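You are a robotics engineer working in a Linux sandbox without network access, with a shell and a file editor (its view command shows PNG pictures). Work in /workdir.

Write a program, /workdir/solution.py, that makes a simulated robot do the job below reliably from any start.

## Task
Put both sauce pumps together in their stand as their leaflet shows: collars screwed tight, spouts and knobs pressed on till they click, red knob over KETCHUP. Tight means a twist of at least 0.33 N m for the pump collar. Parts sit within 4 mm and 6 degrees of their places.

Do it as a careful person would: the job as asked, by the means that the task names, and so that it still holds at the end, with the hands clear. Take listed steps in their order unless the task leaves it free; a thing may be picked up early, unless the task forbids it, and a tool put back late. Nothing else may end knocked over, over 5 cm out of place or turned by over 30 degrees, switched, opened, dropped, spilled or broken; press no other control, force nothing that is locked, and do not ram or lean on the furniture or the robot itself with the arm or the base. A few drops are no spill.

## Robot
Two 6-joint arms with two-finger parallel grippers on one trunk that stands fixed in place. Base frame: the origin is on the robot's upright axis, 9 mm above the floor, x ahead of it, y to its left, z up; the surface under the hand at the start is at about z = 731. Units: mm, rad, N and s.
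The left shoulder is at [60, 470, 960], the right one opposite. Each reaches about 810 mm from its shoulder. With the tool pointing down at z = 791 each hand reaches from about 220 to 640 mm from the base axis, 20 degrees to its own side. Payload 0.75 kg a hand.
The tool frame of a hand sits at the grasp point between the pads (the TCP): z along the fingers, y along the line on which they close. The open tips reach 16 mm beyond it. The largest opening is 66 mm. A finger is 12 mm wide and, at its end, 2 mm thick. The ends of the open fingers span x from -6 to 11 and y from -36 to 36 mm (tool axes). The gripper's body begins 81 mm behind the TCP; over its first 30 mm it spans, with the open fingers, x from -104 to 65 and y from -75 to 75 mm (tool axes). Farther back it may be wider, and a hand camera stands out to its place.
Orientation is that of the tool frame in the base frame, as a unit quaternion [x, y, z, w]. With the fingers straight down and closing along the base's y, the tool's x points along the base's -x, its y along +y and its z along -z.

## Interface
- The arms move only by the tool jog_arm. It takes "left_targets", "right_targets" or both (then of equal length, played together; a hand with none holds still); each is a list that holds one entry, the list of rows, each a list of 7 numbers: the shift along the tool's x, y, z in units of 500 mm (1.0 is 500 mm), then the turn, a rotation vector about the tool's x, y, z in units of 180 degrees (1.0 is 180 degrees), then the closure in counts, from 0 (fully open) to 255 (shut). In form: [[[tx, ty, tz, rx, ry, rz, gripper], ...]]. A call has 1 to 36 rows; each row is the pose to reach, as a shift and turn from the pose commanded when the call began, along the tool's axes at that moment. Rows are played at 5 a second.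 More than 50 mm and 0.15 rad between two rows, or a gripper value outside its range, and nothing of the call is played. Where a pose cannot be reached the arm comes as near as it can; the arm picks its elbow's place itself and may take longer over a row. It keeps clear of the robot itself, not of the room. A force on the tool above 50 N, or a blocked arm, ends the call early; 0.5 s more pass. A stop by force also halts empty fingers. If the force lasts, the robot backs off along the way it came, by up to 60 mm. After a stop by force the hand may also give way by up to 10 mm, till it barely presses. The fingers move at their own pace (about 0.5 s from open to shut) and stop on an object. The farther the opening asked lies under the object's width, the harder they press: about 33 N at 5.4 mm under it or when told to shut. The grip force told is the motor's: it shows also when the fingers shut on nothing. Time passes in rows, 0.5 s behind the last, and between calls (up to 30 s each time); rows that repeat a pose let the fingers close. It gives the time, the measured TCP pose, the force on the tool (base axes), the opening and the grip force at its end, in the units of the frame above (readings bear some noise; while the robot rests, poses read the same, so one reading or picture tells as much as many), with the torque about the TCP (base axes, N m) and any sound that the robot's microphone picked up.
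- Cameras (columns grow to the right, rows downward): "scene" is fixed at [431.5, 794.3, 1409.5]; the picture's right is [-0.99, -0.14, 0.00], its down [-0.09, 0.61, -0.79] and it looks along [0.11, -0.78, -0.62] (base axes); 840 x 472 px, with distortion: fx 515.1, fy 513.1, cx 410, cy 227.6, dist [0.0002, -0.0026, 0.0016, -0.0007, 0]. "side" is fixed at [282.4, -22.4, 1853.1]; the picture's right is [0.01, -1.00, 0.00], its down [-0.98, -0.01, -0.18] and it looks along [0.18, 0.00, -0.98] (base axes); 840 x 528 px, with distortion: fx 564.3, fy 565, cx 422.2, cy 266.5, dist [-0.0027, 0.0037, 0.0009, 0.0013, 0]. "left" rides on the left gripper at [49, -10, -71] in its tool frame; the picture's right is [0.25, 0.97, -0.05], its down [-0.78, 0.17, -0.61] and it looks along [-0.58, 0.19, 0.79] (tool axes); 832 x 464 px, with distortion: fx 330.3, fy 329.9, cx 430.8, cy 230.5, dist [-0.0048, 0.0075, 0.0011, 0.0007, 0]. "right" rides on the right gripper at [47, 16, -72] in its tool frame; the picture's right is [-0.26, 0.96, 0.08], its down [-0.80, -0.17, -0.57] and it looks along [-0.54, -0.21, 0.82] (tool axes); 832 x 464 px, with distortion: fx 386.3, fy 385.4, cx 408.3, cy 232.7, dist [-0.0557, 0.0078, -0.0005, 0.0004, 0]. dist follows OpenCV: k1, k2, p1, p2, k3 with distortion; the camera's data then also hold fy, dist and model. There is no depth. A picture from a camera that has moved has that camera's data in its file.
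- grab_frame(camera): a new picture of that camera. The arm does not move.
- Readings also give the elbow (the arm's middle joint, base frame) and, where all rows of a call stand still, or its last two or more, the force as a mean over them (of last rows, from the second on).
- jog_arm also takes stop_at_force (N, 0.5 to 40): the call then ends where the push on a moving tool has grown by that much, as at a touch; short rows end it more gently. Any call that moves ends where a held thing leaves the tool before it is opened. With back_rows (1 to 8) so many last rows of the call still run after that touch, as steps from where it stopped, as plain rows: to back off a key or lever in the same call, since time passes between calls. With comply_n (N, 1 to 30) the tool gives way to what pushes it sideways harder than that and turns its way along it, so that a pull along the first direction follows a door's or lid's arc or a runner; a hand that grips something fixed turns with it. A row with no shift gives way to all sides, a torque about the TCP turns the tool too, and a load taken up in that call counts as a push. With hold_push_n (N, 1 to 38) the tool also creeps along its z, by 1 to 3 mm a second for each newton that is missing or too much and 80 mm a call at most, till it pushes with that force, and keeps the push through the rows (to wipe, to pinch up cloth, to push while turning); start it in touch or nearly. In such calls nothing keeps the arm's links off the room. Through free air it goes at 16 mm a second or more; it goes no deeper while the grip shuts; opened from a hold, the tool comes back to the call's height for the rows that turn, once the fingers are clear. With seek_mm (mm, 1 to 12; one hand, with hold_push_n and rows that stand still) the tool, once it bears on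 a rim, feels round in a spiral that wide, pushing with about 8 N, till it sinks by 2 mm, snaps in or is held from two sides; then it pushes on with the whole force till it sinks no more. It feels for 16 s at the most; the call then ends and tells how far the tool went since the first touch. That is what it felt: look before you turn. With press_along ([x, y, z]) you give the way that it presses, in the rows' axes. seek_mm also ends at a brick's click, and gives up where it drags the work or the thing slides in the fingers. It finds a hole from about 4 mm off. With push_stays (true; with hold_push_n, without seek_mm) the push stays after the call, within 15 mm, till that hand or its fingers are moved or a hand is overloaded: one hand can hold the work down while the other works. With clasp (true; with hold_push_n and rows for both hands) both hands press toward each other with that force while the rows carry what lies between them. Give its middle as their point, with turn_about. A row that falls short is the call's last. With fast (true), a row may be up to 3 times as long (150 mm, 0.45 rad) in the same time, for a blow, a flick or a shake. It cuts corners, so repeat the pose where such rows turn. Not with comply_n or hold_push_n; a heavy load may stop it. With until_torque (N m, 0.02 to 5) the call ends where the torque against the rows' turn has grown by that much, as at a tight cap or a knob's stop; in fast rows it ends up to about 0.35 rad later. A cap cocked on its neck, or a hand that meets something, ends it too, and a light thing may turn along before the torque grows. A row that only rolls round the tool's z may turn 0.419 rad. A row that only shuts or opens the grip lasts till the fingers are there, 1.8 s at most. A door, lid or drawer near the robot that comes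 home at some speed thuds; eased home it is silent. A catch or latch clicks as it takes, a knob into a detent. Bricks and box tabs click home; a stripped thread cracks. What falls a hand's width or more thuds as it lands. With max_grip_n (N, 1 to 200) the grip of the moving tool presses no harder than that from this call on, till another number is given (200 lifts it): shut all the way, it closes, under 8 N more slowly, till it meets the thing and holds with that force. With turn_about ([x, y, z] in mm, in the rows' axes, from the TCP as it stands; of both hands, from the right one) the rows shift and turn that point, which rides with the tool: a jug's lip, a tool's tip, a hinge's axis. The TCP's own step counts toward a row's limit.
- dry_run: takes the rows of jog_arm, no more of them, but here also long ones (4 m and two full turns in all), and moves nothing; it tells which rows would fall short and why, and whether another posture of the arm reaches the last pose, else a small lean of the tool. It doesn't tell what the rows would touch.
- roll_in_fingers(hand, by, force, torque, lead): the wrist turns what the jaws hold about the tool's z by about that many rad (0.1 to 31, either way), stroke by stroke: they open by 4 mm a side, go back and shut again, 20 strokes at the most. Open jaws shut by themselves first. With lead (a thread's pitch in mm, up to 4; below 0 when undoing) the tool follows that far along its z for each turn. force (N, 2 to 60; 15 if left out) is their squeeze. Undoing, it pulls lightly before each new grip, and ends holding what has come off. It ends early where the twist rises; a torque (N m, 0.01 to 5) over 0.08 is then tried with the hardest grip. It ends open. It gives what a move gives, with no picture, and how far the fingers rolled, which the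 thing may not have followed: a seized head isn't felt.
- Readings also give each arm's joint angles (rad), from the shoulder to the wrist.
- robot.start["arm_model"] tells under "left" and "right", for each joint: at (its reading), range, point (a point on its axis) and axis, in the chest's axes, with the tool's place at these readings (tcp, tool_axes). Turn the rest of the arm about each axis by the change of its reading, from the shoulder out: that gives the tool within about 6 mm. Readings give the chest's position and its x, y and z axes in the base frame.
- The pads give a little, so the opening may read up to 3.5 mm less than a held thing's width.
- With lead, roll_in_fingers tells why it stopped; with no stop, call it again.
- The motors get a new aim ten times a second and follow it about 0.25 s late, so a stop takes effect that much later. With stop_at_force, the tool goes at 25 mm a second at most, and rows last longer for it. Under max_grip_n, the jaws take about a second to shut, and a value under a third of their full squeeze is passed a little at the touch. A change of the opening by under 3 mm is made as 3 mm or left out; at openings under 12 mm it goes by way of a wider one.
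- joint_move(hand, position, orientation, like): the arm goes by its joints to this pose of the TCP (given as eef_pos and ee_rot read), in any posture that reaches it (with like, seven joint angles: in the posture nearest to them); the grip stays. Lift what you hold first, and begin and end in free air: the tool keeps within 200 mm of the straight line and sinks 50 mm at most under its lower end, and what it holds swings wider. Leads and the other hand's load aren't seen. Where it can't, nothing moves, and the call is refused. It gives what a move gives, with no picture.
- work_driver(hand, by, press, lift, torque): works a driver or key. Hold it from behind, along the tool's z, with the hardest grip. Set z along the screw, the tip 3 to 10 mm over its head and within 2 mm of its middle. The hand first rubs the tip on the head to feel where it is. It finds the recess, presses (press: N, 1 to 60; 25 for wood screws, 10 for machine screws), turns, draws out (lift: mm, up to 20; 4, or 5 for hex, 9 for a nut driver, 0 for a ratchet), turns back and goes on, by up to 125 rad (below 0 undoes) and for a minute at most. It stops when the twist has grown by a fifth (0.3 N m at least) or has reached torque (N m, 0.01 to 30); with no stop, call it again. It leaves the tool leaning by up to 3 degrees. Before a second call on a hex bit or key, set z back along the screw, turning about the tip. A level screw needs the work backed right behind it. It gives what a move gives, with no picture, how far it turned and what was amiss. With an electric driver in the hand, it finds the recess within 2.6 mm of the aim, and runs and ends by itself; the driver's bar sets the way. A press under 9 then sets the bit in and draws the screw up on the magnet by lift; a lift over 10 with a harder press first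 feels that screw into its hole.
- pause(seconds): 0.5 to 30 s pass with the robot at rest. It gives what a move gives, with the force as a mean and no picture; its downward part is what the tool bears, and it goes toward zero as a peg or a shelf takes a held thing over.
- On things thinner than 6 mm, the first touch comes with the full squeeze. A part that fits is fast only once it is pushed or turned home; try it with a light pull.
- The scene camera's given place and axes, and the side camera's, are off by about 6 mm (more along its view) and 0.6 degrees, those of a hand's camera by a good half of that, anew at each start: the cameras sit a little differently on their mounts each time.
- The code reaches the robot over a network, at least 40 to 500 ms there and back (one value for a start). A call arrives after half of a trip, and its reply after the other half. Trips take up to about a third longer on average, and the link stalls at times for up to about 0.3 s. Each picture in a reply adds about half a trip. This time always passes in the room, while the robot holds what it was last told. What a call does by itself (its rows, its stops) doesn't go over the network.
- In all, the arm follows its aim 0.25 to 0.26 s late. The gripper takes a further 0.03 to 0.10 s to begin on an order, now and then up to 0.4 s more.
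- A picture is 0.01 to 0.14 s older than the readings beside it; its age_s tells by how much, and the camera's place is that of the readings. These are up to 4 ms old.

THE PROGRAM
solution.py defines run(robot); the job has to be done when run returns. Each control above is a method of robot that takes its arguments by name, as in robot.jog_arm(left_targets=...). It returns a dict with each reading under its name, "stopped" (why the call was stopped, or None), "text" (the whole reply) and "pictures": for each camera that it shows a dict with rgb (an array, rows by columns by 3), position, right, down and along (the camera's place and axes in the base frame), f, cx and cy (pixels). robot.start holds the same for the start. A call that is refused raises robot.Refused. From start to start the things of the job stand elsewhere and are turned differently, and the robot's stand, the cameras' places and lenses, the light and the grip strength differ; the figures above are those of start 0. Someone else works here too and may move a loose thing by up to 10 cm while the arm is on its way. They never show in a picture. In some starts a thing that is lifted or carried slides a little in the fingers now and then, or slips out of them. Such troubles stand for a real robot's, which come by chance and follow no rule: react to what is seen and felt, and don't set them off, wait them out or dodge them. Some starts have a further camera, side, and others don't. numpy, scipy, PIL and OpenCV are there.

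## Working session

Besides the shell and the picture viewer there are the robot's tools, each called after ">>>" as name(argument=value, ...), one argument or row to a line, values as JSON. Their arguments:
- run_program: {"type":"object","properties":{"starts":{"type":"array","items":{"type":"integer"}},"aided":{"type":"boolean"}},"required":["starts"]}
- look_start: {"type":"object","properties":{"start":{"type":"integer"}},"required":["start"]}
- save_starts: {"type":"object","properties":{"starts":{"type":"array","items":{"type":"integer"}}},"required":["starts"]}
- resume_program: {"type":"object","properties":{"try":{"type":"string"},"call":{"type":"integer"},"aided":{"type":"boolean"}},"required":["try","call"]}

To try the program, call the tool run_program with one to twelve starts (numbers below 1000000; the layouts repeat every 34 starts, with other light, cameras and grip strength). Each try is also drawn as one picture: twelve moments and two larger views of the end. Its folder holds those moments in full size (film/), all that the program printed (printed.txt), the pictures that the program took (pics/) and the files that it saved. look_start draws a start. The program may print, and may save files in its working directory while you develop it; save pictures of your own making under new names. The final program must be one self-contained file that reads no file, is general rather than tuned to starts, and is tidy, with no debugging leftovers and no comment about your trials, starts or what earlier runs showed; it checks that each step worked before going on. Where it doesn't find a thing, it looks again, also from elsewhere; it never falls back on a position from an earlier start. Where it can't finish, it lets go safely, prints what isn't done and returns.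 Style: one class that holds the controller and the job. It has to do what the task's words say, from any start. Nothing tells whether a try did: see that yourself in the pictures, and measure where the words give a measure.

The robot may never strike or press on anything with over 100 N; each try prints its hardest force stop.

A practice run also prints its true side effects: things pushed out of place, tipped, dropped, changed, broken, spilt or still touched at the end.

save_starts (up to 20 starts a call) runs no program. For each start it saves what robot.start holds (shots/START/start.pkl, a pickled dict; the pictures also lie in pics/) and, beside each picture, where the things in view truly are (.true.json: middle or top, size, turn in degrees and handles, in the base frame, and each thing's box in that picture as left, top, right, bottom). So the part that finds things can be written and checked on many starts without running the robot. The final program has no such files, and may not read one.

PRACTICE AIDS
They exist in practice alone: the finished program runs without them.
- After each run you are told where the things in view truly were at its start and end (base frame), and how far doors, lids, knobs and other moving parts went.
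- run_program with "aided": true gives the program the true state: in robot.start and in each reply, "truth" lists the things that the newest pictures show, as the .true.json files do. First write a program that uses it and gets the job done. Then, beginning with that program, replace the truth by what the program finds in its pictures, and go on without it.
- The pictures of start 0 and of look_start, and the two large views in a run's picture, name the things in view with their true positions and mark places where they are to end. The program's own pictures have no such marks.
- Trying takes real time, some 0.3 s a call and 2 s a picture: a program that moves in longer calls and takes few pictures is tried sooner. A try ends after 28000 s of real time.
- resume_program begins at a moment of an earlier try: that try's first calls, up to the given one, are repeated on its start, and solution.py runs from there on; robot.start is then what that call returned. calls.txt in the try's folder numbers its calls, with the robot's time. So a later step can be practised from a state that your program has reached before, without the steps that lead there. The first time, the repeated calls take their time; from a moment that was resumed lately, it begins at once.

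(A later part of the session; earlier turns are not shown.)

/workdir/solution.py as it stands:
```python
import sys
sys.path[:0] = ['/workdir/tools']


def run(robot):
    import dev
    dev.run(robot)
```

```bash
cd /workdir && sed -n 1168,1530p solution.py
```

```text
        return np.median((red - green) / (red + green + 1)) if len(red) else 0

    # ----------------------------------------------------------------------------------------------- moving

    def note_pose(self, arm, reading, q):
        arm.reading, arm.q = reading, joints(arm.shoulder, reading, q)[0] if abs(q[4]) > .05 else q

    def listen(self, reply):
        if self.wanted and any(sound in reply.get("text", "").partition("heard")[2] for sound in ("click", "snap")):
            self.wanted.clicked = True
        return reply

    def note(self, reply):
        for arm in self.arms:
            at, quaternion, angles, arm.width, arm.force, arm.moment = (np.array(reply[f"{arm.hand}_{name}"]) for name in (
                "eef_pos", "ee_rot", "joint angles", "gripper_width", "contact_force", "moment"))
            self.note_pose(arm, pose(Rotation.from_quat(quaternion).as_matrix(), at),
                           np.delete(angles, 2) * np.where([1, 0, 0, 1, 0, 1], -SIDE[arm.hand], 1))
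        self.moves += 1
        self.listen(reply)

    def play(self, arm, aims, pushing=False):
        """Sets the fingers, then commands the tool through poses; those of a push may lie out of reach."""
        rows, arm.last_opening = [arm.aim] * (1 + 2 * (arm.opening != arm.last_opening)), arm.opening
        for aim in aims:
            last, step = rows[-1], gap(rows[-1], aim)
            count = int(max(norm(step[:3]) / .14, norm(step[3:]) / 47)) + 1
            rows += [nudged(last, step * (k + 1) / count) for k in range(count)]
        while len(rows) > 1:
            steps = gap(np.eye(4), inverse(arm.aim) @ np.array(rows[1:37]))
            steps = steps[np.cumsum(norm(steps[:, :3]) > 2.9) == 0]
            targets = np.c_[steps[:, 3:] / 500, steps[:, :3] / np.pi, [round(255 - 255 * arm.opening / WIDE_OPEN)] * len(steps)]
            reply = self.robot.jog_arm(**{f"{arm.hand}_targets": [targets.tolist()]}, max_grip_n=arm.squeeze)
            self.note(reply)
            rows = rows[len(steps):]
            arm.aim = rows[0]
            falls_short = "out of reach" in reply["text"] and ": row 1 (" not in reply["text"]
            if reply["stopped"] or falls_short or norm((arm.aim - arm.reading)[:3, 3]) > 80:
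                for each in self.arms:
                    each.aim, each.in_step = each.reading, False
                if pushing and not reply["stopped"]:
                    return
                raise RuntimeError(f"the {arm.hand} arm was {reply['stopped'] or 'left short of its aim'}")

    def drive(self, arm, path, push=None):
        """Takes the joints along a path, making up for sag and friction; in touch, with a push (N) at the tips."""
        if not arm.in_step:
            self.hop(arm, arm.q)
        path = np.array(path) - self.offsets[arm.slot]
        (sag, play), steps, ways = sag_and_play(path), np.diff(np.r_[arm.q[None], path], axis=0), [np.zeros(6)]
        moving = np.abs(steps).sum(0) > LEAST_MOVE
        for step in steps:
            ways.append(np.clip(ways[-1] + 2 * step / LEAST_MOVE, -1, 1) * moving)
        aims = path - sag + ways[1:] * play + arm.trim
        if push is not None:
            aims += [np.r_[np.cross(apply(links(arm.shoulder, q)[3], TIPS), push), push] @ joint_twists(arm.shoulder, q)
                     / STIFFNESS for q, push in zip(path, np.broadcast_to(push, (len(path), 3)))]
        self.play(arm, links(arm.shoulder, np.r_[aims, aims[-1:]])[3], push is not None)
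        if push is None and abs(arm.q[4]) > .15:
            free = span(links(arm.shoulder, path[-1])[3], arm.reading, 100) < 4
            arm.trim = np.clip(.85 * arm.trim + .3 * (path[-1] - arm.q) * moving * free, -.25 * DEG, .25 * DEG)

    def reach(self, arm, T, near=None):
        return joints(arm.shoulder, T @ inverse(arm.tool.T), self.angles(arm) if near is None else near)

    def trace(self, arm, tools):
        """The joint angles that take the tool on through a row of poses."""
        path = [self.angles(arm)]
        for T in tools:
            path.append(self.reach(arm, T, path[-1])[0].clip(JOINT_LOW - .06, JOINT_HIGH + .06))
        if span(links(arm.shoulder, path[-1])[3] @ arm.tool.T, tools[-1]) > 1 + span(tools[0], tools[-1]) / 8:
            raise RuntimeError(f"the {arm.hand} arm does not reach that far")
        return path[1:]

    def glide(self, arm, T, pace=10, push=None):
        """Moves the tool in a straight line, by about so many mm a row; gives the step that is then missing."""
        here = self.pose_of(arm.tool)
        self.drive(arm, self.trace(arm, nudged(here, np.outer(eased(span(here, T) / pace), gap(here, T)))), push)
        return gap(self.pose_of(arm.tool), T)

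    def close_in(self, arm, T, within=1., pace=10):
        """Glides and corrects until the tool is within so many mm of the pose; tells whether the way was free."""
        for _ in range(4):
            missing = self.glide(arm, T, pace)
            if norm(missing * [60, 60, 60, 1, 1, .5]) < within:
                return True
            if norm(missing[3:]) > 7:
                break
        return norm(missing[3:]) < 3.5

    def wiggle(self, arm, T):
        """Presses lightly toward a pose while the tool circles, so that a part slips off a rim and into its hole."""
        angles = np.arange(18) * .8
        circle = np.c_[np.cos(angles), np.sin(angles), 0 * angles] * np.interp(angles, [0, 10, angles[-1]], [1, 3, 0])[:, None]
        self.drive(arm, self.trace(arm, shifted(T, circle)), -Z)

    def open_to(self, arm, opening):
        arm.opening = min(opening, WIDE_OPEN)
        self.play(arm, [])

    def room(self, tools, balls, obstacles, far):
        """For each solid and each tool pose, how far it stays from balls that ride with the tool, up to far."""
        groups = np.pad(balls, ((0, -len(balls) % 16), (0, 0)), "edge").reshape(-1, 16, 4).astype("f")
        centres, found = groups[..., :3].mean(1), [np.full(len(tools), far, "f")]
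        reach = (norm(groups[..., :3] - centres[:, None]) + groups[..., 3]).max(1) + far
        for shape, W, size in obstacles:
            M = (inverse(W) @ tools / size).astype("f")
            coarse = apply(M, centres).astype("f")
            for body in SOLIDS[shape]:
                i, j = np.nonzero(distance_to(body, coarse) * size < reach)
                if len(i):
                    points = groups[j, :, :3] @ M[i, :3, :3].swapaxes(1, 2) + M[i, None, :3, 3]
                    found.append(found[0].copy())
                    np.minimum.at(found[-1], i, (distance_to(body, points) * size - groups[j, :, 3]).min(1))
        return np.array(found)

    def obstacles(self, but=None):
        return [("platform", np.eye(4), 1), ("ground", self.pose_of(self.mat), self.scale)] + [
            (frame.shape, self.pose_of(frame), self.scale) for frame in self.frames
            if frame.shape in SOLIDS and frame.known and frame is not but and not (frame.parent and frame.parent.arm)]

    def clearance(self, part, poses, obstacles, far):
        """How near a part comes to some obstacles at any of some poses, up to far."""
        return self.room(poses, np.insert(part.kind.cloud * self.scale, 3, 0, axis=1), obstacles, far).min()

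    def load(self, arm):
        """Balls round a hand and what it holds, in the tool's frame."""
        balls = hand_balls(max(arm.width, arm.opening))
        if arm.held:
            balls = np.r_[balls, np.insert(apply(scaled(arm.held.T, self.scale), arm.held.kind.cloud), 3, 3, axis=1)]
        return balls

    def apart(self, arm, path, others):
        """For each posture of an arm, how far it stays from the other arm in any of its postures."""
        found = []
        for one, postures in ((arm, path), (arm.other, others)):
            balls = [(0, 0, -5, 40), (0, 40, -70, 55), (0, -40, -70, 55), (40, 0, -90, 42), (-70, 0, -120, 50),
                     (0, 0, -135, 50), (0, 0, -200, 55)]
            if one.held:
                balls.append((*apply(one.held.T, one.held.kind.shape.middle), one.held.kind.shape.radius))
            balls, (_, fore, _, tool) = np.array(balls), links(one.shoulder, np.array(postures))
            found += [np.concatenate([apply(tool, balls[:, :3]), apply(fore, np.outer([60, 150, 230], X))], 1),
                      np.r_[balls[:, 3], 55, 55, 55]]
        own, radii, theirs, their_radii = found
        return (norm(own[:, :, None, None] - theirs) - radii[:, None, None] - their_radii).min((1, 2, 3))

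    def routes(self, arm, start, goal):
        """Ways from one posture to another, the plainest first."""
        def raised(q, height):
            tool = links(arm.shoulder, q)[3][:3, 3]
            return q - np.eye(6)[1] * max(height - tool[2], 0) / max(norm(tool - arm.shoulder), 300)

        heights = links(arm.shoulder, np.array([start, goal]))[3][:, 2, 3]
        for height in heights.min() + np.array([0, 30, 60, 100, 140, 190, 250, 320]):
            yield [start, raised(start, height), raised((start + goal) / 2, height), raised(goal, height), goal]
        for number in range(60):
            via = [raised(q, height + self.random.uniform(20, 200)) + self.random.normal(0, number / 300, 6)
                   for q, height in zip((start, goal), heights)]
            between = arm.parked + self.random.random() * ((via[0] + via[1]) / 2 - arm.parked)
            yield np.clip([start, via[0], between, via[1], goal], JOINT_LOW + [0, 0, .35, 0, 0, 0], JOINT_HIGH)

    def travel(self, arm, goal, other_is_busy=False):
        """Takes an arm to a posture on a way that keeps clear of everything; the other arm makes room unless it is busy."""
        if arm.opening > arm.last_opening:
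            wanted, arm.opening = arm.opening, arm.last_opening
            self.get_clear(arm, 10 + (wanted - arm.opening) / 2)
            arm.opening = wanted
        start, balls, obstacles, best = self.angles(arm), self.load(arm), self.obstacles(), (np.inf,)
        if norm(goal - start) < .01:
            return
        for stops in self.routes(arm, start, goal):
            path = joint_line(stops, .018)
            tools = links(arm.shoulder, path)[3]
            room, way = self.room(tools, balls, obstacles, 30).min(0), np.r_[0, np.cumsum(span(tools[1:], tools[:-1], 100))]
            need = np.minimum(min(room[0], 8) - 2 + .2 * way, min(room[-1], 8) - 2 + .2 * (way[-1] - way)).clip(None, 28)
            lack = ((need - room) / (need.clip(0) + 6)).max(initial=0)
            if room.min() >= min(room[0], room[-1], 5) - 2:
                best = min(best, (way[-1] + 1500 * lack, path, room), key=lambda found: found[0])
            if not lack:
                break
        if not np.isfinite(best[0]):
            raise RuntimeError(f"the {arm.hand} arm finds no free way")
        _, path, room = best
        gaps = self.apart(arm, path, [self.angles(arm.other)])
        if gaps.min() < min(gaps[0] - 3, 15) and goal is not arm.parked:
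            if other_is_busy:
                return
            self.park(arm.other)
        changes = np.diff(path, axis=0)
        stretched_wrist = (np.abs(path[1:, 4]) < .2) & (norm(changes[:, 3:]) > .003)
        cuts = np.diff(stretched_wrist) | stretched_wrist[1:] & (norm(np.diff(changes, axis=0)) > .01)
        for leg in np.split(np.arange(len(changes)), np.flatnonzero(cuts) + 1):
            if stretched_wrist[leg[0]]:
                with contextlib.suppress(self.robot.Refused):
                    self.hop(arm, path[leg[-1] + 1] - self.offsets[arm.slot])
                    continue
            self.cruise(arm, path[leg[0]:leg[-1] + 2], room[leg[0]:leg[-1] + 2])

    def cruise(self, arm, path, room):
        """Drives along a path, slowly at its ends, with a part in hand and where there is little room."""
        tools = links(arm.shoulder, path)[3]
        steps = np.maximum(span(tools[1:], tools[:-1], 335), 200 * np.abs(np.diff(path, axis=0)).max(1)) + 1e-6
        way = np.cumsum(steps) - steps / 2
        pace = np.minimum(5 * np.sqrt(np.minimum(way, steps.sum() - way)), 5 + 1.3 * np.minimum(room[1:], room[:-1]).clip(0))
        rows = np.r_[0, np.cumsum(steps / pace.clip(None, 26 if arm.held else 50))]
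        marks = np.linspace(0, rows[-1], int(rows[-1]) + 2)[1:]
        self.drive(arm, np.transpose([np.interp(marks, rows, angles) for angles in path.T]))

    def hop(self, arm, q):
        """An absolute move by the joints: it passes a stretched wrist, and afterward the commanded pose is known exactly."""
        aim = links(arm.shoulder, q - sag_and_play(q)[0])[3]
        like = np.insert(q * np.where([1, 0, 0, 1, 0, 1], -SIDE[arm.hand], 1), 2, 0)
        self.note(self.robot.joint_move(hand=arm.hand, position=aim[:3, 3].tolist(), like=like.tolist(),
                                        orientation=Rotation.from_matrix(aim[:3, :3]).as_quat().tolist()))
        arm.aim, arm.in_step = aim, span(links(arm.shoulder, q)[3], arm.reading) < 30
        if not arm.in_step:
            raise RuntimeError(f"the {arm.hand} arm was held up")

    def park(self, arm):
        self.travel(arm, arm.parked)

    def make_room(self, arm, postures):
        if self.apart(arm, postures, [self.angles(arm.other)]).min() < 15:
            self.park(arm.other)

    def watch(self, arm, point, others=(), rise=30, nearest=170):
        """Puts an empty hand where its camera sees a point from about so many degrees above, clear of the other's postures."""
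        if arm.held:
            return False
        radial, others = np.arctan2(*(point - arm.shoulder)[1::-1]), [*others, self.angles(arm.other)]
        aside, above, distance = (grid.ravel() for grid in np.meshgrid(
            np.arange(-60, 61, 15), np.arange(15, 76, 10), nearest + np.array([0, 40, 90, 160])))
        R = tool_axes(radial + aside * DEG, (52 - above) * DEG)
        eyes = point - R @ arm.mount[:3, 2] * distance[:, None]
        postures, margin = self.reach(arm, pose(R, eyes - R @ arm.mount[:3, 3]), np.zeros(6))
        cost = np.abs(aside) / 40 + np.abs(above - rise) / 15 + distance / 60 + 99 * (margin < .03)
        arm.opening, tools = WIDE_OPEN, links(arm.shoulder, postures)[3]
        cost += 99 * (self.room(tools, self.load(arm), self.obstacles(), 30).min(0) < 28)
        cost += (99 if len(others) > 1 else 2) * (self.apart(arm, postures, others) < 18)
        ring = point + 14 * np.array([X, Y, -X, -Y, 0 * Z])
        bodies = [(MESHES[shape], scaled(W, size)) for shape, W, size in self.obstacles() if shape in MESHES]
        bodies += [(MESHES["finger"], self.pose_of(finger)) for finger in arm.other.fingers]
        for k in itertools.takewhile(lambda k: cost[k] < min(cost.min() + 9, 60), np.argsort(cost)):
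            to_camera = inverse(tools[k] @ arm.mount)
            points = apply(to_camera, ring)
            cost[k] += (cast([(shape, to_camera @ W) for shape, W in bodies], points / points[:, 2:])[0]
                        < points[:, 2] - 30).sum() + self.random.random() / 2 - 9
        if cost.min() > 50:
            return False
        self.travel(arm, postures[cost.argmin()], len(others) > 1)
        return span(tools[cost.argmin()], self.pose_of(arm.tool)) < 40

    # --------------------------------------------------------------------------------------------- planning

    def grips_of(self, holds):
        return stretched(holds.tips, self.scale) @ pose(at=-TIPS)

    def crowding(self, tools, jaws, obstacles, lenient=False, shutting=True):
        """The cost of being near to things, at tool poses, on the way there and when the jaws shut."""
        cost = np.zeros(len(tools))
        for back, shut in [(0, 0), (14, 0), (34, 0)] + ([(0, 1)] if shutting else [(20, 0), (27, 0)]):
            for opening in np.unique(jaws[:, shut]):
                i = np.flatnonzero((jaws[:, shut] == opening) & np.isfinite(cost))
                room = self.room(backed(tools[i], back), hand_balls(opening * self.scale), obstacles, 12) + 2 * shut
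                nearness = 8 * np.exp(-room.clip(-2, 12) / 2.5) - .06
                cost[i] = np.maximum(cost[i], np.where(room < .5 - 2 * lenient, np.inf, nearness).sum(0))
        return cost

    def strain(self, arm, tools, lift, lenient=False):
        """The cost of tool poses to an arm that must also lift them and draw them back."""
        cost, i = np.full(len(tools), np.inf), np.flatnonzero(tools[:, 2, 2] < .1)
        i = i[norm(tools[i, :3, 3] - HAND * tools[i, :3, 2] - arm.shoulder) < norm(UPPER_ARM) + FOREARM]
        q, margin = joints(arm.shoulder, tools[i])
        moved, margins = joints(arm.shoulder, np.array([shifted(tools[i], lift * Z), backed(tools[i], 45)]), q)
        margin, bend = np.minimum(margin, margins.min(0)), (np.r_[q[None], moved][..., 4] * np.sign(q[:, 4])).min(0)
        cost[i] = np.where(margin < -.03 * lenient, np.inf, 1.5 * np.exp(-margin.clip(-1) / .06) + 6 * np.exp(-bend.clip(0) / .14)
                           + .15 * (q[:, 3] ** 2 + q[:, 5] ** 2) + 2 * (1 + tools[i, 2, 2]) ** 2)
        return cost

    def holds(self, arm, part, places, grips, jaws, lift, lenient=False):
        """For each place of a part and each grip, the least cost of holding it so, and the tool's pose.

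        It costs more to come as the hand did when it missed the part.
        """
        tools = places[:, None, None] @ stretched(part.kind.likes, self.scale) @ grips[:, None]
        shape, tools = tools.shape[:3], tools.reshape(-1, 4, 4)
        cost = self.strain(arm, tools, lift, lenient)
        i = np.flatnonzero(np.isfinite(cost))
        cost[i] += self.crowding(tools[i], jaws[np.unravel_index(i, shape)[1]], self.obstacles(part), lenient)
        for missed in part.missed:
            cost[i] += 4 * np.exp(-(((tools[i] - missed) * [1, 1, 1, .03]) ** 2).sum((1, 2)))
        best = cost.reshape(shape).argmin(2) + np.arange(0, len(cost), shape[2]).reshape(shape[:2])
        return cost[best], tools[best]

    def spots(self, part, tipped=False):
        """Poses in which a part can be laid down: in the open, a spout also in a holder, at a pinch just as it is held.

        A tipped part is stood on its edge so that it settles right side up.
        """
        kind, mat, obstacles, arm = part.kind, self.pose_of(self.mat), self.obstacles(part), part.parent.arm
        rests = kind.rests[:2 if kind.turns == ROUND or kind.name == "spout" else 1]
        if tipped:
            rests = resting(kind.shape, TIPPED)
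        if arm and arm.tries > 3:
            R, balls = (inverse(mat) @ self.pose_of(part))[:3, :3], self.load(arm)
            lowest = (apply(pose(R) @ inverse(part.T), balls[:, :3])[:, 2] - balls[:, 3]).min()
            rests = [pose(R, -(R @ kind.shape.middle) * [1, 1, 0] - lowest / self.scale * Z)]

        def room(poses, balls, *ignored):
            things = [thing for thing in obstacles if thing[0] not in ("ground", *ignored)]
            return self.room(mat @ stretched(poses, self.scale), np.insert(balls, 3, 0, axis=1), things, rim + 70).min(0)

        points = np.array(list(itertools.product(range(-290, 100, 15), range(-400, 401, 20), [0.])))
        points[:, 2], rim = self.ground(points), min(kind.shape.radius, 65) + 12
        points = points[np.ptp(self.ground(points[:, None] + rim * np.array([X, Y, -X, -Y, 0 * Z])), axis=1) == 0]
        openness = room(pose(at=points), np.outer([10, 60], Z))
        points = points[np.unique([(norm(apply(mat, points)[:, :2] - wish) - 5 * openness).argmin()
                                   for wish in ((340, 0), (380, 260), (380, -260))])]
        poses = (pose(at=points)[:, None] @ turned_round(kind, rests)).reshape(-1, 4, 4)
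        poses = poses[(np.ptp(self.ground(apply(poses, kind.cloud)), axis=1) == 0) & (room(poses, kind.cloud) > 15)]
        if kind.name == "spout":
            upright = np.array([pose(about(Z, azimuth * DEG), (x, y, 0)) for x, y, *_ in HOLDERS[3::5]
                                for azimuth in range(0, 360, 30)])
            poses = np.r_[poses, upright[room(upright, kind.cloud, "mat") > (10 if part is self.wanted else 70)]]
        return mat @ stretched(poses, self.scale)

    def plan(self, part, goals, patience):
        """The cost, arm and grip for taking a part to one of some poses, and the spot where it is laid down first, if any.

        After a miss, the fingers may graze what lies round the part.
        """
        kind, grips, jaws = part.kind, self.grips_of(part.kind.holds), part.kind.holds.jaws
        own = kind.holds.costs + part.shunned + self.crowding(grips, jaws, [(kind.name, np.eye(4), self.scale)], shutting=False) / 2

        def costs(places, lift, wanted, lenient=0):
            found = np.full((len(places), 2, len(grips)), np.inf)
            for number, arm in enumerate(self.arms):
                i = np.flatnonzero(np.isfinite(np.broadcast_to(wanted, (2, len(grips)))[number]))
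                if len(i) and len(places):
                    found[:, number, i] = self.holds(arm, part, places, grips[i], jaws[i], lift, lenient)[0]
            return found

        start = costs(self.pose_of(part)[None], 35, own, np.interp(part.misses, [1, 3], [0, 1]))[0] + own
        end = costs(goals, kind.mouth - kind.drop + 14, own).min(0, initial=np.inf)
        totals, spots = (start + end)[None], []
        if not totals.min() < start.min() + (end + own).min() + patience and np.isfinite(start.min() + end.min()):
            spots = self.spots(part)
            for wanted in (np.minimum(start, end), own):
                between, onward = costs(spots, 30, wanted), end
                for _ in range(3):
                    via = between + (between + own + onward).min((1, 2), keepdims=True) + patience
                    onward = np.minimum(end, via.min(0, initial=np.inf))
                totals = start + np.r_[end[None], via]
                if totals.min() < 30 + patience:
                    break
        spot, number, grip = np.unravel_index(totals.argmin(), totals.shape)
        return Record(cost=totals.min(), arm=self.arms[number], grip=grip, spot=spots[spot - 1] if spot else None)

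    # ---------------------------------------------------------------------------------------------- finding

    def find_stand(self, pictures):
        """Places the stand by the pictures, then each camera by the stand."""
        tops = []
```

```bash
cd /workdir && sed -n 1530,1960p solution.py
```

```text
        tops = []
        for picture in pictures.values():
            view, C = develop(self.net, picture), camera_pose(picture)
            rays = rays_through(view, *np.nonzero((view.labels == L.rim) | (view.labels == L.well))) @ C[:3, :3].T
            points = C[:3, 3] + rays * (830 - C[2, 3]) / rays[:, 2:]
            tops.append(points[self.random.random(len(rays)) < (norm(points - C[:3, 3]) / view.focal / 2) ** 2])
        tops = np.concatenate(tops)
        tops = tops[norm(tops[:, :2]) < 900]
        if len(tops) < 50:
            return False
        self.mat.T = pose(at=np.median(tops, 0) - 80 * Z)
        self.loosen(self.mat, (.03, .03, 5, 20, 20, 10))
        return any([self.take_in({name: pictures[name]}) for name in sorted(pictures, reverse=True)])

    def look_from(self, arms, point, rise, nearest):
        """Takes a view of a point with the first of some hands that can get one."""
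        for arm in arms:
            if self.watch(arm, point, rise=rise, nearest=nearest):
                return self.look(arm.hand)

    def look_round(self, arm):
        """Takes views of a hand's side of the table, and behind the stand once it is known what stands in the way."""
        for x, y, z in ((-170, 70, 30), (10, 190, 30), (-160, 300, 30), (-20, 380, 30), (85, 50, 8))[:4 + self.surveyed]:
            self.look_from([arm], apply(self.mat.T, (x, y * SIDE[arm.hand], z)), 35 + z, 160 + 4 * z)

    def survey(self):
        """Finds the stand and all the parts."""
        if not self.find_stand(self.pictures(*self.cameras)):
            for arm in self.arms:
                self.drive(arm, joint_line([self.angles(arm), self.angles(arm) - [0, .1, 0, 0, .1, 0]]))
            raise RuntimeError("the stand is not to be seen")
        for arm in self.arms:
            self.look_round(arm)
        for kind in sorted(KINDS.values(), key=lambda kind: -kind.shape.radius):
            for _ in kind.bays:
                self.find(self.add_part(kind, np.zeros(6)), self.views)
        self.ketchup = max((1, -1), key=lambda side: self.redness(self.stand, L.ketchup, side))
        self.surveyed = True
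        return True

    def seek(self, part):
        """Looks for a part round its last place, all over the table and closely at each hint; tells whether it plainly shows."""
        def by_distance(T):
            return sorted(self.arms, key=lambda arm: norm(self.in_world(self.mat, T)[:3, 3] - arm.shoulder))

        def fit_near(T, distance=160 + 1.3 * part.kind.shape.radius):
            (near, far), point = by_distance(T), apply(self.in_world(self.mat, T), part.kind.shape.middle)
            self.look_from([near, far], point, 65, distance)
            if self.find(part, self.views[-1:]):
                point = apply(self.pose_of(part), part.kind.shape.middle)
                self.look_from([far, near], point, 40, 160 + part.kind.shape.radius)
                self.find(part, self.views[-2:])
            return part.fit

        was, part.known, part.doubted, self.views = part.T, False, False, []
        self.look(*(name for name in self.cameras if name not in HANDS))
        if fit_near(was, 300) > PLAIN:
            return True
        for arm in [None] + by_distance(was):
            if arm:
                self.look_round(arm)
            if self.find(part, self.views) > PLAIN:
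                return fit_near(part.T) > PLAIN or self.find(part, self.views) > PLAIN
            part.known = False
            hints = [poses[0] for poses in self.guesses(part.kind, self.views) if len(poses)]
            if any(fit_near(T) for T in hints[:2]):
                return part.fit > PLAIN
        return self.find(part, self.views) > PLAIN

    # --------------------------------------------------------------------------------------------- handling

    def surround(self, arm, part, holds, number):
        """Brings the fingers round a part for one of its grips; gives the tool's pose."""
        jaws = holds.jaws[[number]]
        planned = self.holds(arm, part, self.pose_of(part)[None], self.grips_of(holds)[[number]], jaws, 35)[1][0, 0]
        part.missed += [planned] * (part.bay is None)
        return self.approach(arm, part, planned, jaws)

    def approach(self, arm, part, planned, jaws):
        """Takes the tool to a planned pose at a part, as corrected by what the hand's camera sees; gives that pose."""
        kind, grip = part.kind, inverse(self.pose_of(part)) @ planned
        (arm.opening, arm.grasp), arm.jaws = jaws[0] * self.scale, jaws
        self.make_room(arm, self.reach(arm, planned[None], np.zeros(6))[0])
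        self.travel(arm, self.reach(arm, backed(planned, 45), np.zeros(6))[0])
        for back in (16, 0):
            if part.bay is None:
                self.lay(part, 1 + back / 8)
            else:
                self.stir(part)
            part.known = self.inspect(part, arm.hand) or part.bay is not None
            tool = nearest_like(kind, self.pose_of(part), planned @ inverse(grip), self.scale) @ grip
            if not part.known or span(tool, planned, 50) > 9:
                if part.bay is None:
                    self.lay(part, 2)
                    part.known = part.known and part.flat
                raise RuntimeError(f"the {kind.name} has moved")
            free = np.isfinite(self.crowding(tool[None], jaws, self.obstacles(part), np.interp(part.misses, [1, 3], [1, 1.6]))[0])
            if not (free and self.close_in(arm, backed(tool, back), 1.3 + back / 12)):
                raise RuntimeError(f"the way to the {kind.name} is blocked")
        return tool

    def pick(self, arm, part, number):
        """Takes a part with one of its grips and lifts it."""
        tool = self.surround(arm, part, part.kind.holds, number)
        slip = gap(np.eye(4), inverse(self.pose_of(arm.tool)) @ tool) * [0, 1, 0, 1, 0, 1]
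        self.open_to(arm, 0)
        arm.held, arm.tries, part.parent = part, 0, arm.tool
        part.T = nudged(np.eye(4), slip) @ inverse(self.grips_of(part.kind.holds)[number])
        self.loosen(part, (1.3, 4, 1.3, 1.3, .6, 1.3))
        self.check_grip(arm)
        self.glide(arm, shifted(tool, 35 * Z))
        self.get_clear(arm, -3)
        self.check_held(arm, arm.hand)

    def grips_well(self, arm):
        return max(arm.grasp - 5, .6) < arm.width < arm.grasp + 3

    def check_grip(self, arm):
        if not self.grips_well(arm):
            raise RuntimeError(f"the {arm.held.kind.name} is not in the grip")

    def check_held(self, arm, *cameras):
        self.check_grip(arm)
        was = inverse(arm.held.T)
        if not self.inspect(arm.held, *cameras) or norm((inverse(arm.held.T) - was)[:3, 3]) > 15:
            raise RuntimeError(f"the {arm.held.kind.name} has slid in the grip")

    def withdraw(self, arm):
        """Opens the hand and draws it back, more flatly than it came if that leaves more room."""
        arm.held, arm.squeeze = None, FULL_SQUEEZE
        self.open_to(arm, max(arm.jaws[0, 0] * self.scale, arm.width + 4))
        ways = {rise: backed(self.pose_of(arm.tool), np.arange(10, 43, 4)[:, None], rise) for rise in (1, .6, .25)}
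        merits = {rise: self.room(way, self.load(arm), self.obstacles(), 5).min() + 2 * rise
                  - 9 * (self.reach(arm, way[-1])[1] < -.05) for rise, way in ways.items()}
        self.glide(arm, ways[max(merits, key=merits.get)][-1])

    def get_clear(self, arm, wanted):
        """Draws a hand back, or straight up if it holds a part, until it has the room that is wanted."""
        here = self.pose_of(arm.tool)
        ways = np.array([shifted(here, by * Z) if arm.held else backed(here, by / 2) for by in range(0, 101, 20)])
        room = self.room(ways, self.load(arm), self.obstacles(), 40).min(0).clip(None, wanted)
        best = (room - 99 * (self.reach(arm, ways)[1] < -.05)).argmax()
        if best:
            self.glide(arm, ways[best])

    def carry(self, arm, places, height):
        """Takes the held part to so many mm over the best of some places; gives its pose there and the arm's postures."""
        part = arm.held
        costs, tools = self.holds(arm, part, places, inverse(part.T)[None], arm.jaws, height, lenient=True)
        if not np.isfinite(costs.min()):
            raise RuntimeError(f"the {part.kind.name} sits badly in the hand")
        may_roll = (places[:, 2, 2] < .9) & (part.kind.turns == ROUND)
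        tool = tools[(costs[:, 0] + 10 * may_roll).argmin(), 0]
        postures = self.reach(arm, shifted(tool, np.outer([height, height / 2, 0], Z)), np.zeros(6))[0]
        self.make_room(arm, postures)
        self.travel(arm, postures[0])
        self.blur(part, SLIDING)
        self.check_grip(arm)
        return tool @ part.T, postures

    def set_down(self, arm, spots):
        """Lays the held part down on the best of some spots; the hand rises out of the way of a part that is to topple."""
        part, kind = arm.held, arm.held.kind
        spot = self.carry(arm, spots, 26)[0]
        if kind.name == "spout" and spot[2, 2] > .9:
            holder = self.landmarks[4 if self.in_frame(self.mat, spot)[1, 3] > 0 else 9]
            self.lower_in(arm, Record(kind=kind, bay=0, host=holder, T=self.in_frame(self.mat, spot)))
        else:
            self.inspect(part, arm.hand)
            self.close_in(arm, nearest_like(kind, spot, self.pose_of(part), self.scale) @ inverse(part.T), 2, 6)
        self.hang(part, self.mat, (3, 3, 3, 2, 2, 2))
        self.withdraw(arm)
        if (kind.rests[:, 2, :3] @ spot[2, :3]).max() < .95:
            part.known = False
            return self.glide(arm, shifted(self.pose_of(arm.tool), 1.2 * kind.shape.radius * Z), 7)
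        part.known = self.inspect(part, arm.hand) and arm.tries < 3
        self.lay(part, 1)

    def recover(self):
        """After trouble, lets go of what the hands do not hold well and draws them out of tight places."""
        self.troubled = True
        for arm in self.arms:
            part, here = arm.held, self.pose_of(arm.tool)
            if part and not self.grips_well(arm):
                if arm.width > 1.2 and here[2, 3] > self.mat.T[2, 3] + 25 and self.inspect(part, arm.hand):
                    arm.grasp = arm.width
                else:
                    self.hang(part, self.mat, np.zeros(6))
                    part.T, part.known, arm.held = shifted(part.T, -part.T[2, 3] * Z), False, None
            if arm.opening == 0 and not arm.held:
                self.withdraw(arm)
            else:
                self.get_clear(arm, 8)

    # ------------------------------------------------------------------------------------------- assembling

    def berth(self, kind, bay):
        """Where a kind of part belongs in a bay: the part that takes it, and its pose there."""
        return Record(kind=kind, bay=bay, host=self.seated.get((kind.host, bay), self.stand), T=pose(at=kind.seat * [1, bay, 1]))

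    def over(self, berth, height=0):
        """The pose of a part on its way in, so many mm over its berth.

        High up, a collar goes by the top of the plunger. The grate leans, to leave room for a finger at the stand's wall.
        """
        kind, aside = berth.kind, np.zeros(3)
        T = self.in_world(berth.host, shifted(berth.T, kind.mouth * Z))
        T = pose(aligning(T[:3, 2], self.mat.T[:3, 2]) @ T[:3, :3], T[:3, 3])
        if kind.name == "collar":
            top = self.in_world(self.seated["plunger", berth.bay], pose(at=73 * Z))
            aside = (inverse(T) @ top)[:3, 3] * [1, 1, 0] * np.interp(height, [24, 34], [0, 1])
        T = T @ pose(at=aside + (height - kind.mouth) * self.scale * Z)
        return T @ swung(np.eye(4), about(Y, -20 * DEG), -21.5 * self.scale * X) if kind.name == "grate" else T

    def stir(self, frame):
        """Allows for the play of a seated part and of those that it sits in."""
        while frame is not self.mat:
            rocking = .1 * (frame.parent is not self.mat)
            self.blur(frame, (rocking, rocking, .5, .5, .5, rocking))
            frame = frame.parent

    def onlookers(self, arm, point, postures, rise=30):
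        """The cameras for an arm's work at a point: its own, and the other hand's if that can be brought to bear."""
        watched = norm(point - arm.other.shoulder) < 900 and self.watch(arm.other, point, postures, rise)
        return [arm.hand, arm.other.hand] if watched else [arm.hand]

    def lower_in(self, arm, berth):
        """Lines the held part up over a berth and lowers it in, a push fit only into the mouth; gives the cameras used.

        A single camera judges distance poorly, so further attempts then aim nearer to it and farther from it.
        """
        part, kind, tight = arm.held, berth.kind, berth.bay and berth.kind.force

        def goal(height):
            return nearest_like(kind, shifted(self.over(berth, height), aside), planned @ part.T, self.scale)

        def tool_at(height):
            return goal(height) @ inverse(part.T)

        def miss(height):
            return gap(self.pose_of(part), goal(height))[3:]

        def has_entered(height):
            self.blur(part, SLIDING)
            self.check_held(arm, *cameras)
            return apply(self.pose_of(part) - goal(height), kind.shape.V[kind.shape.V[:, 2] < 2])[:, 2].max() < 3.3

        def coax(height):
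            self.wiggle(arm, shifted(self.pose_of(arm.tool), miss(height).clip(-5, 5)))
            if tight and miss(height)[2] < -1.5:
                self.press(arm, shifted(self.pose_of(arm.tool), miss(height)), kind.force)

        def enter(mouth, attempt):
            sight = unit((self.pose_of(part) - self.pose_of(self.cameras[arm.hand]))[:3, 3] * [1, 1, 0])
            aside[:] = sight * ((0, -4, 4)[attempt] * (len(cameras) == 1) + (kind.name == "grate"))
            for _ in range(3):
                self.close_in(arm, tool_at(mouth + 4), 1)
                held_up = miss(mouth + 4)[2] < -8
                self.check_held(arm, *cameras)
                if held_up and miss(mouth + 4)[2] < -8:
                    raise RuntimeError(f"something lies in the way of the {kind.name}")
                if norm(miss(mouth + 4)[:2]) < 1.2:
                    break
            height = max(mouth - 7, kind.drop)
            self.glide(arm, tool_at(height), 3)
            if miss(height)[2] > -3.5 and (kind.name == "ball" or mouth < 11 and attempt or has_entered(height)):
                return True
            coax(height)
            return has_entered(height)

        def sink(height):
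            for wiggles in range(3):
                if wiggles:
                    self.wiggle(arm, tool_at(height + max(-miss(height)[2] - 5, 0)))
                if self.close_in(arm, tool_at(height), 2, 7):
                    break
            if norm(miss(height)[:2]) > 5:
                raise RuntimeError(f"the {kind.name} is pushed aside")

        place, postures = self.carry(arm, self.over(berth, kind.drop)[None], kind.mouth - kind.drop + 14)
        planned, aside = place @ inverse(part.T), np.zeros(3)
        cameras = self.onlookers(arm, self.over(berth, kind.mouth)[:3, 3], postures, 30 if berth.bay else 55)
        self.stir(berth.host)
        self.check_held(arm, *cameras)
        for mouth in (kind.mouth - 23, 22.3) if kind.name == "collar" else (kind.mouth,):
            if not any(enter(mouth, attempt) for attempt in range(3)):
                raise RuntimeError(f"the {kind.name} does not go in")
        if not tight:
            for height in [mouth - 20] * (mouth - kind.drop > 40) + [kind.drop]:
                sink(height)
        return cameras

    def insert(self, arm, berth):
        """Puts the held part in; a push fit is pressed at least hard enough to stay."""
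        part, kind = arm.held, berth.kind
        part.clicked = False
        cameras = self.lower_in(arm, berth)
        way, arm.held = gap(self.pose_of(part), self.over(berth, kind.drop))[3:], None
        self.seat(part, berth, self.in_frame(berth.host, self.pose_of(part)))
        self.loosen(part, (1.5, 1.5, 2, 1, 1, 3))
        tool = self.point_ahead(arm, part, cameras)
        part.T = shifted(berth.T, kind.drop * Z * (kind.proud > 3))
        self.loosen(part, (2, 2, 3, 1, 1, 3))
        if kind.force:
            self.press(arm, shifted(tool, way), kind.force)
        self.set_upright(arm, part, cameras)
        self.withdraw(arm)
        self.check_seat(part, *cameras)

    def point_ahead(self, arm, part, cameras):
        """Turns a spout that the hand holds in its socket to the front; gives the tool's pose that also sets it upright."""
        tool = self.pose_of(arm.tool)
        for _ in range(3 * (part.kind.name == "spout")):
            self.blur(part, (1.5, 1.5, 4, .3, .3, .5))
            self.inspect(part, *cameras)
            W = self.pose_of(part)
            off = np.mean([heading(self.in_frame(frame, W)) for frame in (part.parent, self.stand)])
            righting = about(Z, -off) @ aligning(W[:3, 2], self.pose_of(part.parent)[:3, 2])
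            tool = swung(self.pose_of(arm.tool), righting, apply(W, 7 * Z))
            if abs(off) < 1.5 * DEG:
                break
            self.glide(arm, tool, 2)
            part.T = pose(at=part.T[:3, 3])
        return tool

    def set_upright(self, arm, part, cameras):
        """Draws the rod of a plunger over the middle of its barrel, while a push keeps the barrel from tipping."""
        tool, aside = self.pose_of(arm.tool), np.zeros(3)
        for _ in range(4 * (part.kind.name == "plunger")):
            self.stir(part.parent)
            self.blur(part, (2, 2, 0, .3, .3, 2))
            self.inspect(part, *cameras)
            lean = (self.pose_of(part) - self.mat.T)[:3, 2]
            if norm(lean) < 2 * DEG:
                break
            aside = np.clip(aside - 52 * lean, -8, 8)
            for force in (14, 0):
                self.glide(arm, shifted(tool, aside), 2, -force * Z)

    def seat(self, part, berth, T):
        part.T, part.parent, part.bay, part.known = T, berth.host, berth.bay, True
        self.seated[berth.kind.name, berth.bay] = part

    def pose_in(self, berth, part):
        """The pose of a part in the host of a berth, if it lies there; else None.

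        An upright plunger that seems to cut through the wall of the barrel can only be in its bore.
        """
        kind = berth.kind
        T = nearest_like(kind, self.in_frame(berth.host, self.pose_of(part)), berth.T)
        if kind.name == "plunger" and T[2, 2] > .95 and 3 < norm(T[:2, 3]) < 18:
            T = pose(at=T[2, 3] * Z)
        level = pose(at=min(kind.mouth, 2 * kind.shape.middle[2]) * Z * (not kind.pushes))
        miss = gap(berth.T @ level, T @ level)
        straight = norm(miss[:2]) < (16 if kind.proud > 3 else 4) * DEG and abs(miss[2]) < (20 if kind.proud > 3 else 6) * DEG
        return T if straight and norm(miss[3:5]) < (3.4 if kind.name == "pan" else 4.5) and -6 < miss[5] < kind.proud else None

    def check_seat(self, part, *cameras):
        """Makes sure that a part lies in its berth; what is hidden in the barrel must not show anywhere near."""
        kind, berth = part.kind, self.berth(part.kind, part.bay)
        self.stir(berth.host)
        shows, views = self.inspect(part, *cameras), self.views[-len(cameras):]
        if shows and kind.name == "plunger":
            self.gauge(part, views)
        if kind.name in HIDDEN:
            astray = self.find(part, views) > PLAIN and norm((self.pose_of(part) - self.over(berth, kind.mouth))[:3, 3]) < 150
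            T = self.pose_in(berth, part) if astray else berth.T
        else:
            T = self.pose_in(berth, part) if shows or self.find(part, views) else None
        if T is None and not part.clicked:
            self.hang(part, self.mat, (2, 2, 2, 1, 1, 1))
            self.seated.pop((kind.name, part.bay)).bay = None
            raise RuntimeError(f"the {kind.name} is not in its place")
        part.T, part.parent, part.known = berth.T if T is None else T, berth.host, True
        part.home = {"plunger": part.T[2, 3] - kind.seat[2] < 2, "collar": False}.get(kind.name, not kind.pushes or part.clicked)

    def keep_track(self, part, camera):
        """Looks at a seated part, and follows it if it plainly shows close by instead."""
        self.inspect(part, camera)
        host, was, belief = part.parent, self.pose_of(part), self.belief()
        if part.fit is None or part.fit > PLAIN:
            return
        if self.find(part, self.views[-1:]) > PLAIN and norm((self.pose_of(part) - was)[:3, 3]) < 45:
            self.hang(part, host, (2, 2, 2, 1, 1, 1))
        else:
            self.believe(belief)
            part.parent, part.known = host, True

    def press(self, arm, home, most):
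        """Pushes the tool down to a pose, harder whenever it is held up, until a click is heard or the push is at its most."""
        def height():
            return (self.pose_of(arm.tool) - home)[2, 3]

        force = 3
        while not self.wanted.clicked and height() > 0 and force <= most:
            was = height()
            self.glide(arm, shifted(home, (was - 3) * Z), 3, -force * Z)
            force += 4 * (was - height() < 2)
        easing = np.outer(np.r_[force - 8:0:-5, 0, 0], -Z)
        self.drive(arm, self.trace(arm, [shifted(home, height() * Z)] * len(easing)), easing)

    def push_home(self, part):
        """Presses a push fit that has been put in: a plunger down on its spring, the others until they click."""
        kind, pushes = part.kind, part.kind.pushes
        places = np.array([self.pose_of(part), self.over(self.berth(kind, part.bay), -5)])
        costs = [self.holds(arm, part, places, self.grips_of(pushes), pushes.jaws, 35)[0] for arm in self.arms]
        costs = [(now + then.clip(None, 30)) / 2 + pushes.costs for now, then in costs]
        if not np.isfinite(np.min(costs)):
            raise RuntimeError(f"the {kind.name} cannot be reached")
        hand, number = np.unravel_index(np.argmin(costs), np.shape(costs))
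        arm = self.arms[hand]
        tool, cameras = self.surround(arm, part, pushes, number), [arm.hand]
        if arm.grasp:
            cameras = self.onlookers(arm, apply(tool, TIPS) - 8 * Z, self.reach(arm, np.array([tool, backed(tool, 42)]))[0])
        self.open_to(arm, 0)
        if arm.grasp and not self.grips_well(arm):
            raise RuntimeError(f"the {kind.name} is not in the grip")
        tool = self.point_ahead(arm, part, cameras)
        proud = part.T[2, 3] - kind.seat[2]
        self.press(arm, shifted(tool, -(proud + 8) * Z), 43)
        if kind.name == "plunger":
            part.T = shifted(part.T, max((self.pose_of(arm.tool) - tool)[2, 3], -proud) * Z)
        self.set_upright(arm, part, cameras)
        self.withdraw(arm)
        self.loosen(part, (2, 2, 2, .7, .7, 3))
        self.check_seat(part, *cameras)

    def widest_swing(self, collar):
        """The arm, the grip and the first and last azimuth of the widest swing round a collar's axis."""
        axis, found = pose(at=self.over(self.berth(collar.kind, collar.bay), 4)[:3, 3]), []
        for arm, (tips, *_) in itertools.product(self.arms, grips((0, 0, 15), 0, tilts=range(20, 91, 5), beyond=10, play=0)):
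```

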